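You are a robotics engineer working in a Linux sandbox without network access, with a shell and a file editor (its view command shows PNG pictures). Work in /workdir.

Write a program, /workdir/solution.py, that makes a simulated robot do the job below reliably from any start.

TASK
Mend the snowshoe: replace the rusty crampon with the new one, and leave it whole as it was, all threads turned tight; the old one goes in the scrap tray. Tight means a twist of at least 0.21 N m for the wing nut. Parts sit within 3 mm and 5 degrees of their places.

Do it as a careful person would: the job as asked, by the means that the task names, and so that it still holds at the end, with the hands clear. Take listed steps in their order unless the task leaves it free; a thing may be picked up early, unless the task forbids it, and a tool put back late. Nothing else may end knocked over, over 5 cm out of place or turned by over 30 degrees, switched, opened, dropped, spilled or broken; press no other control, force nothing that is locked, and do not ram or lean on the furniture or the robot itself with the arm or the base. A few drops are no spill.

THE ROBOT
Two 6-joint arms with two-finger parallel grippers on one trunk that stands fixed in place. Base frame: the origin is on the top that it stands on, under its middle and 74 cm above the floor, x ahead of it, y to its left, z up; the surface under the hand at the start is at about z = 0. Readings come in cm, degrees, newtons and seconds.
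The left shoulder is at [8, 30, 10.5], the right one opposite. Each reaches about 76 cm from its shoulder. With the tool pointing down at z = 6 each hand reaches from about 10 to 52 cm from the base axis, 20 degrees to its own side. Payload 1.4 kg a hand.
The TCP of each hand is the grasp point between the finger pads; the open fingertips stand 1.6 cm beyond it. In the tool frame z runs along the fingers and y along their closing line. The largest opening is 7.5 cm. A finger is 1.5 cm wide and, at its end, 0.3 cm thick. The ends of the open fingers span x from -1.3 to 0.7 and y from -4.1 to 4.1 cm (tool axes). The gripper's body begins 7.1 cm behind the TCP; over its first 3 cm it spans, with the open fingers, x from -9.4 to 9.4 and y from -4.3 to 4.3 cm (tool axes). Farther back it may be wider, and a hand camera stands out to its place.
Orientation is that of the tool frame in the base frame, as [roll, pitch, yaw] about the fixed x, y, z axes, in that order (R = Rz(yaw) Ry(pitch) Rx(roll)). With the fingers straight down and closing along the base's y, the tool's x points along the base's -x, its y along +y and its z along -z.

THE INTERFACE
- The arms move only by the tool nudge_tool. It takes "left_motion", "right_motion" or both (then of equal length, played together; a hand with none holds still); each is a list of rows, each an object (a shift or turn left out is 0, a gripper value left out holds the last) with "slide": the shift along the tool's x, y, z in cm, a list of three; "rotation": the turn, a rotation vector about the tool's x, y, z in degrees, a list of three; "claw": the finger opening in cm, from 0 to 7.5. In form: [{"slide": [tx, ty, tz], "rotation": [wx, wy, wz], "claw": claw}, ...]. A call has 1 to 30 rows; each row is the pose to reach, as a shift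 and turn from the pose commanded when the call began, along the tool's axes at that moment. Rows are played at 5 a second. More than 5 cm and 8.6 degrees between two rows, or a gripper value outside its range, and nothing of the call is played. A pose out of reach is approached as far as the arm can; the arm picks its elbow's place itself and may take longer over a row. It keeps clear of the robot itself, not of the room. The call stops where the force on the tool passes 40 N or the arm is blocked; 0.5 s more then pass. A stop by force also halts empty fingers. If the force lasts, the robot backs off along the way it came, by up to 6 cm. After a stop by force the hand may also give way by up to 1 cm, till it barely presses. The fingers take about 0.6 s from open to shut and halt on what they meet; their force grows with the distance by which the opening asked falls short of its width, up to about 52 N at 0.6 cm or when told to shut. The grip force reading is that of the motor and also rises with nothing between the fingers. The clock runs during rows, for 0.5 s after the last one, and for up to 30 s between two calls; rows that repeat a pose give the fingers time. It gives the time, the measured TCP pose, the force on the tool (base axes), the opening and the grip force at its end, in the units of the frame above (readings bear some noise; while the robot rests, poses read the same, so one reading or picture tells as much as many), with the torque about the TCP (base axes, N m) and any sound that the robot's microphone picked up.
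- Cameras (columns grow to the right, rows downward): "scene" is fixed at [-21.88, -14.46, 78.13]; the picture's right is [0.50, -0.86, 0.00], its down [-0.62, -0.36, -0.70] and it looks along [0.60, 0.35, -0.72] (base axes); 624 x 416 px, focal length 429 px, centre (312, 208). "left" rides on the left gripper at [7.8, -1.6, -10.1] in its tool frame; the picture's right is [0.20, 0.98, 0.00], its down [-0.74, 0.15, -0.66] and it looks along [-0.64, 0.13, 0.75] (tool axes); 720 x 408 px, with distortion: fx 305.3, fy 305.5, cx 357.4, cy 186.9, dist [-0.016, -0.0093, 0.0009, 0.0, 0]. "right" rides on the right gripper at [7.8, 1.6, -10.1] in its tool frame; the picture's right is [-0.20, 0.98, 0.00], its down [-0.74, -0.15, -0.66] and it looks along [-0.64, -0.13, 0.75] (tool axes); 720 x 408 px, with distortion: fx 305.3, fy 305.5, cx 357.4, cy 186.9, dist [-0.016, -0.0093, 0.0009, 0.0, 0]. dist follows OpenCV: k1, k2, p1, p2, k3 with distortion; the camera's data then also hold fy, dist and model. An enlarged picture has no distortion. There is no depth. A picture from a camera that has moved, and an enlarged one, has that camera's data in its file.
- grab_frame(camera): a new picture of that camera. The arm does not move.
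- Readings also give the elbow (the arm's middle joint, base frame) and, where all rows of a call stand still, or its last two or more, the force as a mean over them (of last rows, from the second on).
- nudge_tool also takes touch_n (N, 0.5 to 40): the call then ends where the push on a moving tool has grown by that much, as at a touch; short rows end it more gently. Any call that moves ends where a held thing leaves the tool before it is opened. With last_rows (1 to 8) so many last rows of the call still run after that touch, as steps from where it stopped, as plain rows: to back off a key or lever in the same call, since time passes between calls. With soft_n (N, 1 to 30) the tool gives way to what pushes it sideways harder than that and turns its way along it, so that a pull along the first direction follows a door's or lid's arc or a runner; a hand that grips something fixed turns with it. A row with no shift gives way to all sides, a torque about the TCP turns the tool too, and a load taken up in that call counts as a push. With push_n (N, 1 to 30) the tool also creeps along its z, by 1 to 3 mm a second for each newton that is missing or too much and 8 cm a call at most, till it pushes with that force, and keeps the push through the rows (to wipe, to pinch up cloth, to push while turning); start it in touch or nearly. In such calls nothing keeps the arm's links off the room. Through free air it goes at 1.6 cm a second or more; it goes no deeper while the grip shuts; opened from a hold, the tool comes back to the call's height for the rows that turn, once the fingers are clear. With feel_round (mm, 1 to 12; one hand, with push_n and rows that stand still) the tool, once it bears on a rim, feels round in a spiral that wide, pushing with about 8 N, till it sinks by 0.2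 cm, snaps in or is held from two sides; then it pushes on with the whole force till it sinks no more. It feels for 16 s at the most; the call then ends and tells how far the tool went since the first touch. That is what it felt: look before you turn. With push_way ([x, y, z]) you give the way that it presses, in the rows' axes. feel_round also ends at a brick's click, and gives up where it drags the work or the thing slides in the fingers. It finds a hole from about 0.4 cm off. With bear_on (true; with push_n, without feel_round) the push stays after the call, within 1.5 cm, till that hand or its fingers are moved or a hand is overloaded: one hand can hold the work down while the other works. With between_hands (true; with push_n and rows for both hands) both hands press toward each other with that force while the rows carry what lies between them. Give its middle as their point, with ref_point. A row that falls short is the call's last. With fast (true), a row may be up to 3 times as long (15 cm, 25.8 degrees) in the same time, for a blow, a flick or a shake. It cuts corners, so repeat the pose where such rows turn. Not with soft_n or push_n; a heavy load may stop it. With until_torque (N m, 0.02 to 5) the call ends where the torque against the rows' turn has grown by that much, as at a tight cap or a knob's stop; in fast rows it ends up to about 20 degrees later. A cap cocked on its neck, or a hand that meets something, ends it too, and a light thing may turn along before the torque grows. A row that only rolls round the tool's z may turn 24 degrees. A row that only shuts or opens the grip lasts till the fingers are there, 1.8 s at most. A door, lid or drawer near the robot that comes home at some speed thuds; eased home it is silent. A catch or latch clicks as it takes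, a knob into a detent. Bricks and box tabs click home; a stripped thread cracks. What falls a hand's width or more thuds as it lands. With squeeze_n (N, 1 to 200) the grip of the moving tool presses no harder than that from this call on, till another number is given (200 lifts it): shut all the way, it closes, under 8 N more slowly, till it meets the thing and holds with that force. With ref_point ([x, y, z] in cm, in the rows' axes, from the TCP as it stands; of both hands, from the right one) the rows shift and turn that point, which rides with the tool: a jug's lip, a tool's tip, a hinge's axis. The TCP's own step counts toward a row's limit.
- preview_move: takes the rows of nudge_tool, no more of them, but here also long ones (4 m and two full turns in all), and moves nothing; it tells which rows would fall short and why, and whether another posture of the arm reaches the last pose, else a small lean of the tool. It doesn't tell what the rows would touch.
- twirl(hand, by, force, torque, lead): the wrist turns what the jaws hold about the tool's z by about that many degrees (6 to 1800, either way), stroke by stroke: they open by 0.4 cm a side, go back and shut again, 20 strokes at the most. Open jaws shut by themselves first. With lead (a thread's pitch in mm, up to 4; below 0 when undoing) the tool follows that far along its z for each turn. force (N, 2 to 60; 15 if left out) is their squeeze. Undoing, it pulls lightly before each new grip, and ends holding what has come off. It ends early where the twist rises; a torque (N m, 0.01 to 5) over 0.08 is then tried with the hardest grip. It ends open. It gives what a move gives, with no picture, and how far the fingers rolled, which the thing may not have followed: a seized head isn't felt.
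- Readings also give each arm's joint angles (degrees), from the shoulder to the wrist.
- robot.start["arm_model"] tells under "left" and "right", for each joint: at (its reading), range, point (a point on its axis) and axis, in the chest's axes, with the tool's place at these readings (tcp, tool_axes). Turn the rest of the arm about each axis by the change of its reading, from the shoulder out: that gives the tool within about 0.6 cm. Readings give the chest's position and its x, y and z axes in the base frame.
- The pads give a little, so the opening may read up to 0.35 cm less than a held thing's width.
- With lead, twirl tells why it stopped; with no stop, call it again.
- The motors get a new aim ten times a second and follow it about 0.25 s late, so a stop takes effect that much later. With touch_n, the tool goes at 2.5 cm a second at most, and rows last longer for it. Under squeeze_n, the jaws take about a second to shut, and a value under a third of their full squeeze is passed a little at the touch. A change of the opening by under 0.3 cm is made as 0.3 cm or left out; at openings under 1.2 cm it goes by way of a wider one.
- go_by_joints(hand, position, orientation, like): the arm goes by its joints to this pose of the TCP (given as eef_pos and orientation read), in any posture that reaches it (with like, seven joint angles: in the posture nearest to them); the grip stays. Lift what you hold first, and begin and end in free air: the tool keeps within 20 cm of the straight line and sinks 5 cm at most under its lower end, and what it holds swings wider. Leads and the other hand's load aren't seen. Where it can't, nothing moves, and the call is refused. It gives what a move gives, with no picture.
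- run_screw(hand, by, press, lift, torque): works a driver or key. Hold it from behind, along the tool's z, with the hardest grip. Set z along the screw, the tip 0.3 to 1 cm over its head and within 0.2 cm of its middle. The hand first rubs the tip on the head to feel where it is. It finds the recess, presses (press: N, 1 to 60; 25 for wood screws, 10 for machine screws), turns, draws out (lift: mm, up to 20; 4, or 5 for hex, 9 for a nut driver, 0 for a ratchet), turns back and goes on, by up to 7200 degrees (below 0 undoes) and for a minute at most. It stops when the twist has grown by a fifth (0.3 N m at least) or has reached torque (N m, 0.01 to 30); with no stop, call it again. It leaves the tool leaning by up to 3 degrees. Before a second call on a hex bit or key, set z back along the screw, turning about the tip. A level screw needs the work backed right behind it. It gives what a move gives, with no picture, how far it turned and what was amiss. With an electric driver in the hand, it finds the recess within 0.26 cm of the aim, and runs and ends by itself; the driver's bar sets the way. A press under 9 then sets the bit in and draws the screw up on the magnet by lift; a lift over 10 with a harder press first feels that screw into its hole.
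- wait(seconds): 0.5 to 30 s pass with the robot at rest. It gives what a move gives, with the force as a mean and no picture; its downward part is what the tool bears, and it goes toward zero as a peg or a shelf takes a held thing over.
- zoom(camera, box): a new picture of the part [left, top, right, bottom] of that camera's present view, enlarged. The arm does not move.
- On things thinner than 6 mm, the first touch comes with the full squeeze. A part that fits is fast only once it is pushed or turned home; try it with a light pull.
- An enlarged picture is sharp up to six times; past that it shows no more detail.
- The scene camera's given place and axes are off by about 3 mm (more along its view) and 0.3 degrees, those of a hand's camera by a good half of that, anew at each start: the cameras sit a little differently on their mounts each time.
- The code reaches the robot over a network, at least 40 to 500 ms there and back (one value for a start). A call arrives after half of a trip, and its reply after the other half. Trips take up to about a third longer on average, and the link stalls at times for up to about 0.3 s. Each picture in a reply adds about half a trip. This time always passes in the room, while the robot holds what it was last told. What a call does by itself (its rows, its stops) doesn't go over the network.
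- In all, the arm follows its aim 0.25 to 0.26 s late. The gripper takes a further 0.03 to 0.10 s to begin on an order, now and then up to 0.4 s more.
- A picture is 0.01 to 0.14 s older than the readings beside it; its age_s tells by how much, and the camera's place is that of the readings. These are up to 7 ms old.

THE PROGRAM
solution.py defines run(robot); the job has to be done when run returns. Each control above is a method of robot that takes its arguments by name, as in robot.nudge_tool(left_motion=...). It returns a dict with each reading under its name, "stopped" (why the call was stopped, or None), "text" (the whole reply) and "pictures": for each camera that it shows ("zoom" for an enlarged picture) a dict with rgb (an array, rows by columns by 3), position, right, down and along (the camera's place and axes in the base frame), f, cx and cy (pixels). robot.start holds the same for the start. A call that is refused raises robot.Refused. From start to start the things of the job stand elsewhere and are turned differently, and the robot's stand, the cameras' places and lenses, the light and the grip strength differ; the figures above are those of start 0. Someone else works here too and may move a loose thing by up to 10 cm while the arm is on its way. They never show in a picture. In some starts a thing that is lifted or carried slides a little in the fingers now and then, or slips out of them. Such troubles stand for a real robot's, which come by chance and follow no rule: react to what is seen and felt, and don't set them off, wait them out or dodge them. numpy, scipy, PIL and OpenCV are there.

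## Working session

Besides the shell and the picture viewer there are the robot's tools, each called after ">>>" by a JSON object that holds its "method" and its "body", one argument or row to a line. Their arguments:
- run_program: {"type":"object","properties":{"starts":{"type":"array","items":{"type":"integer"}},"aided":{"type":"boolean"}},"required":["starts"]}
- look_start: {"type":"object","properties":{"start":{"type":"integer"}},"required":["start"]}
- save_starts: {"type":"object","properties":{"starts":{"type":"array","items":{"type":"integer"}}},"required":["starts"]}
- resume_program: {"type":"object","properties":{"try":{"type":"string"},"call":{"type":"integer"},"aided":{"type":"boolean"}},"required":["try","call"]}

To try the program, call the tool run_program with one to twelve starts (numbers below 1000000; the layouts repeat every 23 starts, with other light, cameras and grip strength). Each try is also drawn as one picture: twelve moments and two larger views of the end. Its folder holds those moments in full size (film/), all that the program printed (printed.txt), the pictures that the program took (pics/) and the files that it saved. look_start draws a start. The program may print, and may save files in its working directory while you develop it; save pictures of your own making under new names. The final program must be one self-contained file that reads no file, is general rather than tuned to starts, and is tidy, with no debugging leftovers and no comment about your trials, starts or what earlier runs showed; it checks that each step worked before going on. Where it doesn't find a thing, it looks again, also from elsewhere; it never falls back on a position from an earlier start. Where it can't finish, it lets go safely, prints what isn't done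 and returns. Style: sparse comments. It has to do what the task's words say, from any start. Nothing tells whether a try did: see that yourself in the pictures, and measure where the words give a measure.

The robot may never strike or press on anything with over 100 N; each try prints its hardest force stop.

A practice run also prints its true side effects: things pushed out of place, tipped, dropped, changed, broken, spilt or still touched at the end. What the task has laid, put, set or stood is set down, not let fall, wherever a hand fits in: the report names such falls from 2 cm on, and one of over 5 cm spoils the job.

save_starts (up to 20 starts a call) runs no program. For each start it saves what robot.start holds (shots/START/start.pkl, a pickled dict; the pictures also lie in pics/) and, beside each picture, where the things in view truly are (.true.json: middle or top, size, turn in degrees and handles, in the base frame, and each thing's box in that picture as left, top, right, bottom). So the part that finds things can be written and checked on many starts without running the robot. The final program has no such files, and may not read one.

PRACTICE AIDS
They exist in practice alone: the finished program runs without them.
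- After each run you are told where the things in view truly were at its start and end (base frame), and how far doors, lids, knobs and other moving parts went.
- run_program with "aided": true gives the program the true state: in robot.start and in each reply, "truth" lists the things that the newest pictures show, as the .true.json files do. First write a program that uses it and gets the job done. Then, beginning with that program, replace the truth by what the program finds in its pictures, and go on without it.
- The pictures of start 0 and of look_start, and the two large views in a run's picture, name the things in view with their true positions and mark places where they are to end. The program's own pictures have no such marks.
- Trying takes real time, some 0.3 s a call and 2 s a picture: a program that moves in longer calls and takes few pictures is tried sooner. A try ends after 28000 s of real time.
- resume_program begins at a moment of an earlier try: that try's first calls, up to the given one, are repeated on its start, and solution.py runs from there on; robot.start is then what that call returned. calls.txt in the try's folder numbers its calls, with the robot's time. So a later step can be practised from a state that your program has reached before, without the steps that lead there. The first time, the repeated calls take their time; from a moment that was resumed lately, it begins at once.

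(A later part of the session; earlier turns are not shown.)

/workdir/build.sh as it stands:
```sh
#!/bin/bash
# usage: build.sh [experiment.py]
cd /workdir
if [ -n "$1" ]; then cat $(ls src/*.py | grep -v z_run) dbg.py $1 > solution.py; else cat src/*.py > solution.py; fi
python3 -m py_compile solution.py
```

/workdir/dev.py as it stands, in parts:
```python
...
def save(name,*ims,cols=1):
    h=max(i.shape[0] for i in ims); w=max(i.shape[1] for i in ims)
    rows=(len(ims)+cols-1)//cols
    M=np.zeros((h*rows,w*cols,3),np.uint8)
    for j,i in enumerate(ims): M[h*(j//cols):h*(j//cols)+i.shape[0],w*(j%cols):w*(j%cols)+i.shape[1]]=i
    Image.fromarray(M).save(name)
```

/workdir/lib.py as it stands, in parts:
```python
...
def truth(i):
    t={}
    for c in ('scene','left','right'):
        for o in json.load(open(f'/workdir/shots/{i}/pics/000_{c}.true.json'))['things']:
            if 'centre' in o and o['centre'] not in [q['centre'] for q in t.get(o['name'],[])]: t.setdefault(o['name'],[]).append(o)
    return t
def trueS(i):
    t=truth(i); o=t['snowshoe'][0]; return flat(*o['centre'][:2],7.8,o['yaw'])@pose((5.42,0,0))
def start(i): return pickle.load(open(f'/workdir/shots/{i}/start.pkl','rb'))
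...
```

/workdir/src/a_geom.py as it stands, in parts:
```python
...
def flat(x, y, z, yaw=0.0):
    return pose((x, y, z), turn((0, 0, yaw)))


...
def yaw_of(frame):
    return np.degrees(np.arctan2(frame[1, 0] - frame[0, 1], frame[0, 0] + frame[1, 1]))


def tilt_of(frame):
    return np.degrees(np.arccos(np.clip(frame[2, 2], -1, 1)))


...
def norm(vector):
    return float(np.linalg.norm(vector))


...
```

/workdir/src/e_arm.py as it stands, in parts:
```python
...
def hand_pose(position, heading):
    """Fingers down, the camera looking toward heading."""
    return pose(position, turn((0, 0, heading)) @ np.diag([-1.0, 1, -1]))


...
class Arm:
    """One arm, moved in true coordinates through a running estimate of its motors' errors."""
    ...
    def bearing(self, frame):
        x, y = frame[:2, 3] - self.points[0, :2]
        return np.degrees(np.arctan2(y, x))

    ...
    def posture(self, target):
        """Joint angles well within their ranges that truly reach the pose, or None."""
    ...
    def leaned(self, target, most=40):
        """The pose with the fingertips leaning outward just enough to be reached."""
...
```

View /workdir/start0/pics/000_scene.png

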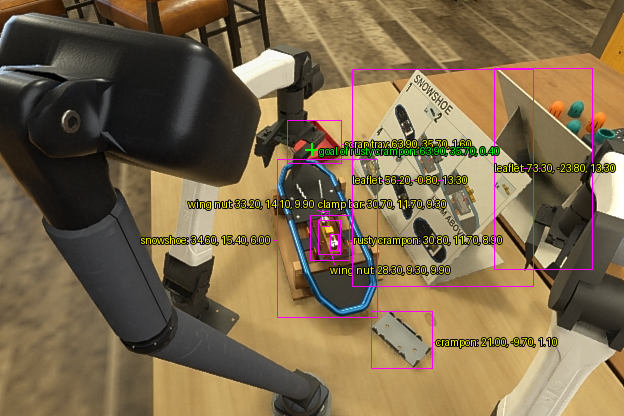

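```bash
cd /workdir; cat dev.py; python3 - <<'E'
from lib import *
for i in range(23):
    t=truth(i); s=start(i)
    def f(n): return [(round(o['centre'][0]),round(o['centre'][1]),round(o['yaw'])) for o in t.get(n,[])]
    S=trueS(i)
    print(i,'S',S[:2,3].round(),round(yaw_of(S)),'leaf',f('leaflet'),'tray',f('scrap tray'),'new',f('crampon'),'L',s['left_eef_pos'],'R',s['right_eef_pos'], 'cam',np.round(s['pictures']['scene']['position']))
print(truth(0).keys())
for k,v in truth(0).items(): print(k,v)
E
```

```text
import numpy as np, json, cv2, pickle, glob
from PIL import Image
from base import Rz,Rv,vR
def load(path):
    p=json.load(open(path.replace('.png','.json')))
    for k in ('position','right','down','along'): p[k]=np.array(p[k])
    p['rgb']=np.array(Image.open(path).convert('RGB'))
    return p
def rectify(p,org,ex,ey,xr,yr,s=60,grid=1):
    xs=np.arange(xr[0],xr[1],1/s); ys=np.arange(yr[1],yr[0],-1/s)
    X,Y=np.meshgrid(xs,ys)
    P=np.array(org)+X[...,None]*ex+Y[...,None]*ey-p['position']
    z=P@p['along']
    u=p['cx']+p['f']*(P@p['right'])/z; v=p['cy']+p['f']*(P@p['down'])/z
    im=cv2.remap(p['rgb'],u.astype('f4'),v.astype('f4'),cv2.INTER_CUBIC)
    ov=im.copy()
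    for x in np.arange(np.ceil(xr[0]/grid)*grid,xr[1],grid):
        c=int(round((x-xr[0])*s)); cv2.line(ov,(c,0),(c,im.shape[0]),(0,255,255),1); cv2.putText(im,f'{x:g}',(c+2,12),0,0.4,(255,255,255)); cv2.putText(ov,f'{x:g}',(c+2,12),0,0.4,(255,255,255))
    for y in np.arange(np.ceil(yr[0]/grid)*grid,yr[1],grid):
        c=int(round((yr[1]-y)*s)); cv2.line(ov,(0,c),(im.shape[1],c),(0,255,255),1); cv2.putText(im,f'{y:g}',(2,c-2),0,0.4,(255,255,255)); cv2.putText(ov,f'{y:g}',(2,c-2),0,0.4,(255,255,255))
    return cv2.addWeighted(im,.7,ov,.3,0)
def save(name,*ims,cols=1):
    h=max(i.shape[0] for i in ims); w=max(i.shape[1] for i in ims)
    rows=(len(ims)+cols-1)//cols
    M=np.zeros((h*rows,w*cols,3),np.uint8)
    for j,i in enumerate(ims): M[h*(j//cols):h*(j//cols)+i.shape[0],w*(j%cols):w*(j%cols)+i.shape[1]]=i
    Image.fromarray(M).save(name)
0 S [31. 12.] -135 leaf [(56, -1, -131), (73, -24, 45)] tray [(64, 36, -122)] new [(21, -10, -108)] L [39.8, 29.59, 12.72] R [39.85, -29.6, 12.76] cam [-22. -14.  78.]
1 S [34. 20.] -90 leaf [(57, 27, -80)] tray [(22, 61, -112)] new [(30, -4, -19)] L [39.51, 29.61, 11.75] R [39.74, -29.58, 12.06] cam [  1. -48.  89.]
2 S [34. 10.] -90 leaf [(62, 26, -92)] tray [(35, 53, -109)] new [(42, -18, 178)] L [39.65, 29.56, 11.3] R [39.81, -29.66, 11.99] cam [ -0.  32. 112.]
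3 S [34. 20.] -90 leaf [(60, 30, -84)] tray [(35, 60, -69)] new [(39, -15, 159)] L [39.65, 29.58, 11.7] R [39.57, -29.65, 12.25] cam [-78. 149.  68.]
4 S [34. 10.] -90 leaf [(57, 26, -94)] tray [(35, 50, -120)] new [(27, -27, -63)] L [39.76, 29.55, 10.87] R [39.81, -29.6, 12.43] cam [ -3. 100.  58.]
5 S [34. 20.] -90 leaf [(59, 31, -80)] tray [(30, 63, -106)] new [(28, -9, -45)] L [39.61, 29.58, 12.34] R [39.9, -29.62, 12.72] cam [-11.  16. 151.]
6 S [24.  5.] -135 leaf [(45, -18, -128)] tray [(56, 32, -148)] new [(16, -16, 55)] L [39.64, 29.59, 11.97] R [23.76, -46.16, 12.6] cam [-26.  -2. 100.]
7 S [31. 12.] -135 leaf [(55, 1, -147), (73, -24, 45)] tray [(61, 43, -169)] new [(21, -14, 168)] L [39.66, 29.56, 11.57] R [39.71, -29.65, 12.14] cam [-52.  28. 108.]
8 S [27. 15.] -135 leaf [(59, 5, -136), (70, -20, 45)] tray [(48, 50, -151)] new [(15, -4, -157)] L [39.72, 29.55, 11.52] R [38.86, -22.02, 12.06] cam [-36.  14.  79.]
9 S [31. 12.] -135 leaf [(47, -9, -141), (73, -24, 45)] tray [(51, 48, -103)] new [(12, -11, 155)] L [39.7, 29.62, 12.32] R [39.78, -30.13, 12.81] cam [50. 95. 75.]
10 S [24.  5.] -135 leaf [(50, -7, -137), (66, -31, 45)] tray [(59, 28, -142)] new [(9, -13, 131)] L [39.82, 29.58, 11.4] R [39.62, -30.13, 12.3] cam [  7.  46. 136.]
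11 S [34. 10.] -90 leaf [(56, 28, -85)] tray [(29, 51, -71)] new [(33, -22, -15)] L [39.74, 29.55, 11.51] R [39.66, -29.62, 12.06] cam [ -9. -59.  71.]
12 S [27.  8.] -135 leaf [(70, -27, 45), (58, 1, -130)] tray [(60, 35, -140)] new [(9, -14, 84)] L [39.9, 29.53, 12.22] R [39.54, -29.54, 12.29] cam [ 73. 148. 109.]
13 S [31. 19.] -135 leaf [(47, -3, -121), (73, -17, 45)] tray [(59, 46, -123)] new [(15, 0, 72)] L [39.4, 29.58, 12.51] R [39.89, -29.93, 12.76] cam [-20. -24.  78.]
14 S [34. 10.] -90 leaf [(59, 7, -103)] tray [(27, 50, -97)] new [(39, -18, 106)] L [39.73, 29.54, 10.62] R [39.73, -29.58, 12.06] cam [-59. -37. 102.]
15 S [31. 12.] -135 leaf [(56, -1, -149), (73, -24, 45)] tray [(62, 40, -125)] new [(9, -5, -127)] L [39.64, 29.59, 11.51] R [39.71, -29.62, 12.11] cam [-67.   5.  90.]
16 S [34. 20.] -90 leaf [(62, 25, -91)] tray [(36, 63, -119)] new [(33, -8, 141)] L [39.72, 29.41, 11.63] R [39.69, -29.55, 12.07] cam [-32.  98.  48.]
17 S [31. 12.] -135 leaf [(54, -6, -139), (73, -24, 45)] tray [(56, 45, -109)] new [(12, -9, -112)] L [39.64, 29.52, 11.69] R [39.76, -29.92, 12.23] cam [-28.  11.  87.]
18 S [34. 10.] -90 leaf [(57, 12, -83)] tray [(32, 49, -84)] new [(38, -18, 39)] L [39.6, 29.59, 11.53] R [39.72, -29.52, 12.04] cam [  2. -38.  95.]
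19 S [31. 19.] -135 leaf [(44, -4, -125), (73, -17, 45)] tray [(62, 44, -165)] new [(15, 4, -167)] L [39.73, 29.57, 11.59] R [39.74, -30.11, 12.1] cam [-62. -55.  45.]
20 S [24.  5.] -135 leaf [(66, -31, 45), (51, -5, -146)] tray [(44, 38, -141)] new [(23, -22, 127)] L [39.68, 29.6, 11.51] R [39.67, -29.59, 12.07] cam [-62.  12. 105.]
21 S [34. 20.] -90 leaf [(56, 20, -100)] tray [(30, 63, -113)] new [(22, -12, 31)] L [39.65, 29.61, 11.47] R [39.82, -29.59, 12.02] cam [-60. -43. 109.]
22 S [34. 10.] -90 leaf [(59, 27, -88)] tray [(30, 52, -108)] new [(31, -14, -19)] L [39.66, 29.58, 11.53] R [39.74, -29.58, 12.06] cam [  4.  26. 113.]
dict_keys(['crampon', 'clamp bar', 'wing nut', 'rusty crampon', 'snowshoe', 'scrap tray', 'leaflet'])
crampon [{'name': 'crampon', 'centre': [21.0, -9.7, 1.1], 'size': [10.8, 5.4, 2.1], 'yaw': -108.0, 'tilt': 0, 'foot_top_z': [0.0, 2.1], 'box': [371, 311, 432, 368]}]
clamp bar [{'name': 'clamp bar', 'centre': [30.7, 11.7, 9.3], 'size': [9.2, 2.1, 2.3], 'yaw': -135.0, 'tilt': 0, 'foot_top_z': [8.1, 10.4], 'box': [318, 220, 340, 254]}]
wing nut [{'name': 'wing nut', 'centre': [33.2, 14.1, 9.9], 'size': [3.0, 1.7, 2.5], 'yaw': -135.0, 'tilt': 0, 'foot_top_z': [8.6, 11.1], 'box': [321, 211, 329, 226]}, {'name': 'wing nut', 'centre': [28.3, 9.3, 9.9], 'size': [3.0, 1.7, 2.5], 'yaw': -135.0, 'tilt': 0, 'foot_top_z': [8.6, 11.1], 'box': [330, 234, 338, 250]}]
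rusty crampon [{'name': 'rusty crampon', 'centre': [30.8, 11.7, 8.9], 'size': [10.8, 5.4, 2.1], 'yaw': -135.0, 'tilt': 0, 'foot_top_z': [7.8, 9.9], 'box': [310, 215, 349, 260]}]
snowshoe [{'name': 'snowshoe', 'centre': [34.6, 15.4, 6.0], 'size': [44.8, 15.7, 7.4], 'yaw': -135.0, 'tilt': 0, 'foot_top_z': [2.3, 9.8], 'box': [277, 159, 377, 317]}]
scrap tray [{'name': 'scrap tray', 'centre': [63.9, 35.7, 1.6], 'size': [16.0, 12.0, 3.2], 'yaw': -122.0, 'tilt': 0, 'foot_top_z': [0.0, 3.2], 'box': [287, 120, 341, 163]}]
leaflet [{'name': 'leaflet', 'centre': [56.2, -0.8, 13.3], 'size': [42.0, 19.3, 26.5], 'yaw': -131.0, 'tilt': 0, 'foot_top_z': [0.0, 26.5], 'box': [352, 69, 533, 286]}, {'name': 'leaflet', 'centre': [73.3, -23.8, 13.3], 'size': [42.0, 19.3, 26.5], 'yaw': 45.0, 'tilt': 0, 'foot_top_z': [0.0, 26.5], 'box': [494, 68, 592, 269]}]
```

```bash
cd /workdir; ls v | head -50; ls runs; ls runs/001*/pics | head -30
```

```text
a.png
b.png
m0.png
m1.png
m2.png
m3.png
003_start22
003_start4
003_start6
004_start4
005_start22
006_start4
007_start22
007_start5
007_start8
008_start22
009_start22
010_start22
010_start5
010_start8
011_start22
011_start5
011_start8
012_start5
013_start22
013_start5
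014_start13
014_start22
014_start5
015_start13
015_start5ls: cannot access 'runs/001*/pics': No such file or directory
```

```bash
cd /workdir; cat > e12.py <<'E'
def run(robot):
    t=[o for o in robot.start['truth'] if o['name']=='leaflet' and o['yaw']!=45][0]
    b=t['box'] if 'box' in t else None
    print(b)
    robot.zoom(camera='scene',box=[350,60,540,290])
    robot.zoom(camera='scene',box=[350,60,470,170])
    robot.zoom(camera='scene',box=[390,130,540,270])
E
./build.sh e12.py
```

```text
(no output)
```

>>> {"method": "run_program", "body": {
  "starts": [0],
  "aided": true
}}

```text
start 0: the program ran to its end; ended at 0 s after 3 calls; force stops 0; side effects: none; picture: runs/016_start0/film.png
truly, at the start (base frame, cm): crampon middle [21.0, -9.7, 1.1], turned -108.0 degrees; clamp bar middle [30.7, 11.7, 9.3], turned -135.0 degrees; wing nut middle [33.2, 14.1, 9.9], turned -135.0 degrees; wing nut middle [28.3, 9.3, 9.9], turned -135.0 degrees; rusty crampon middle [30.8, 11.7, 8.9], turned -135.0 degrees; scrap top [63.9, 35.7, 0.4], turned -122.0 degrees; snowshoe middle [34.6, 15.4, 6.0], turned -135.0 degrees; scrap tray middle [63.9, 35.7, 1.6], turned -122.0 degrees; leaflet middle [56.2, -0.8, 13.3], turned -131.0 degrees; leaflet middle [73.3, -23.8, 13.3], turned 45.0 degrees
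truly, at the end (base frame, cm): crampon middle [21.0, -9.7, 1.1], turned -108.0 degrees; clamp bar middle [30.7, 11.7, 9.3], turned -135.0 degrees; wing nut middle [33.2, 14.1, 9.9], turned -135.0 degrees; wing nut middle [28.3, 9.3, 9.9], turned -135.0 degrees; rusty crampon middle [30.8, 11.7, 8.9], turned -135.0 degrees; scrap top [63.9, 35.7, 0.4], turned -122.0 degrees; snowshoe middle [34.6, 15.4, 6.0], turned -135.0 degrees; scrap tray middle [63.9, 35.7, 1.6], turned -122.0 degrees; leaflet middle [56.2, -0.8, 13.3], turned -131.0 degrees; leaflet middle [73.3, -23.8, 13.3], turned 45.0 degrees
None
```

```bash
cd /workdir; ls runs/016_start0/pics; python3 - <<'E'
from PIL import Image
import glob
f=sorted(glob.glob('/workdir/runs/016_start0/pics/*zoom.png'))
print([Image.open(x).size for x in f])
im=Image.open(f[0]); im=im.resize((im.width*2,im.height*2),Image.LANCZOS); im.save('/workdir/v/a.png')
E
```

```text
000_left.json
000_left.png
000_right.json
000_right.png
000_scene.json
000_scene.png
001_zoom.json
001_zoom.png
002_zoom.json
002_zoom.png
003_zoom.json
003_zoom.png
[(624, 416), (624, 416), (624, 416)]
```

View /workdir/v/a.png

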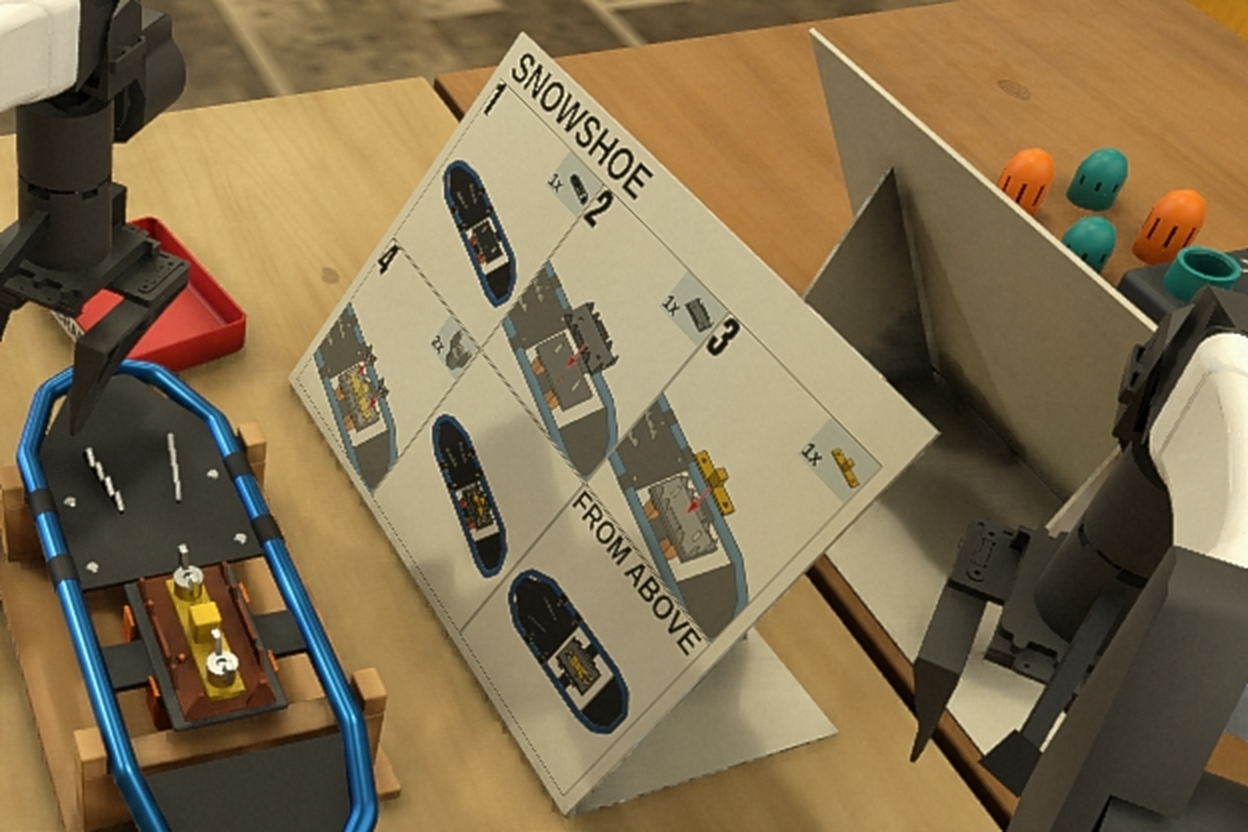

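```bash
cd /workdir; cp -r src src_bak1; python3 - <<'E'
from lib import *
class R: pass
r=R(); r.start=start(0); L=Arm(r,'left'); print(L.limits, L.points)
for i in range(23):
    t=truth(i); o=t['scrap tray'][0]; T=flat(*o['centre'][:2],0,o['yaw'])
    out=[]
    for dy in (-20,0,20,160,180,200):
        for z in (2.2,9):
            H=T@hand_pose((0,0,z),dy); G=L.leaned(H)
            out.append(round(180-tilt_of(G)) if L.posture(G) is not None else -1)
    print(i,round(norm(T[:2,3]-L.points[0,:2])),round(L.bearing(T)),o['yaw'],list(zip(out[::2],out[1::2])))
t0=time.time(); L.posture(hand_pose((30,10,5),0)); print(time.time()-t0)
for z in (1.8,6,10):
  for h in (0,90):
    print(z,h,[r for r in range(6,62) if L.posture(hand_pose((8+r,30,z),h)) is not None][::1][0::1][:1],[r for r in range(6,62) if L.posture(hand_pose((8+r,30,z),h)) is not None][-1:])
E
```

```text
[[-148.  173.]
 [ -88.  118.]
 [   2.  175.]
 [ -88.   88.]
 [   2.  178.]
 [-118.  118.]] [[ 5.99 30.    6.41]
 [ 7.99 29.98 10.5 ]
 [19.37 29.88 34.33]
 [44.48 29.67 36.7 ]
 [48.33 29.64 29.25]
 [44.33 29.66 25.77]]
0 58 6 -122.0 [(-1, -1), (-1, -1), (14, 20), (26, 33), (26, 33), (20, 26)]
1 35 62 -112.0 [(-1, -1), (-1, -1), (-1, -1), (0, 0), (0, 0), (0, 0)]
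2 37 39 -109.0 [(-1, -1), (-1, -1), (-1, -1), (0, 0), (0, 0), (0, 0)]
3 42 45 -69.0 [(-1, -1), (0, 0), (0, 0), (0, 0), (0, 0), (0, 0)]
4 35 34 -120.0 [(-1, -1), (-1, -1), (-1, -1), (0, 0), (0, 0), (0, 0)]
5 41 54 -106.0 [(-1, -1), (-1, -1), (-1, -1), (0, 0), (0, 0), (0, 0)]
6 50 3 -148.0 [(-1, -1), (-1, -1), (-1, -1), (9, 20), (9, 14), (5, 14)]
7 56 14 -169.0 [(-1, -1), (-1, -1), (-1, -1), (26, 33), (26, 33), (26, 33)]
8 47 26 -151.0 [(-1, -1), (-1, -1), (-1, -1), (2, 9), (2, 9), (2, 9)]
9 48 22 -103.0 [(-1, -1), (-1, -1), (0, 5), (5, 14), (2, 9), (0, 9)]
10 53 -2 -142.0 [(-1, -1), (-1, -1), (-1, -1), (14, 26), (14, 20), (14, 20)]
11 31 43 -71.0 [(-1, -1), (0, 0), (0, 0), (0, 0), (0, 0), (0, 0)]
12 55 5 -140.0 [(-1, -1), (-1, -1), (-1, -1), (20, 26), (20, 26), (20, 26)]
13 55 17 -123.0 [(-1, -1), (-1, -1), (-1, -1), (20, 26), (20, 26), (20, 26)]
14 29 44 -97.0 [(-1, -1), (-1, -1), (14, 14), (0, 0), (0, 0), (0, 0)]
15 57 10 -125.0 [(-1, -1), (-1, -1), (14, 20), (26, 33), (26, 33), (20, 26)]
16 45 48 -119.0 [(-1, -1), (-1, -1), (-1, -1), (0, 9), (0, 9), (0, 9)]
17 52 17 -109.0 [(-1, -1), (-1, -1), (2, 9), (14, 20), (9, 20), (5, 14)]
18 32 36 -84.0 [(-1, -1), (9, 14), (0, 0), (0, 0), (0, 0), (0, 0)]
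19 58 14 -165.0 [(-1, -1), (-1, -1), (-1, -1), (26, 33), (26, 33), (26, 33)]
20 39 12 -141.0 [(-1, -1), (-1, -1), (-1, -1), (0, 0), (0, 0), (0, 0)]
21 41 54 -113.0 [(-1, -1), (-1, -1), (-1, -1), (0, 0), (0, 0), (0, 0)]
22 33 42 -108.0 [(-1, -1), (-1, -1), (-1, -1), (0, 0), (0, 0), (0, 0)]
0.000812530517578125
1.8 0 [6] [44]
1.8 90 [6] [48]
6 0 [6] [41]
6 90 [6] [45]
10 0 [6] [37]
10 90 [7] [42]
```

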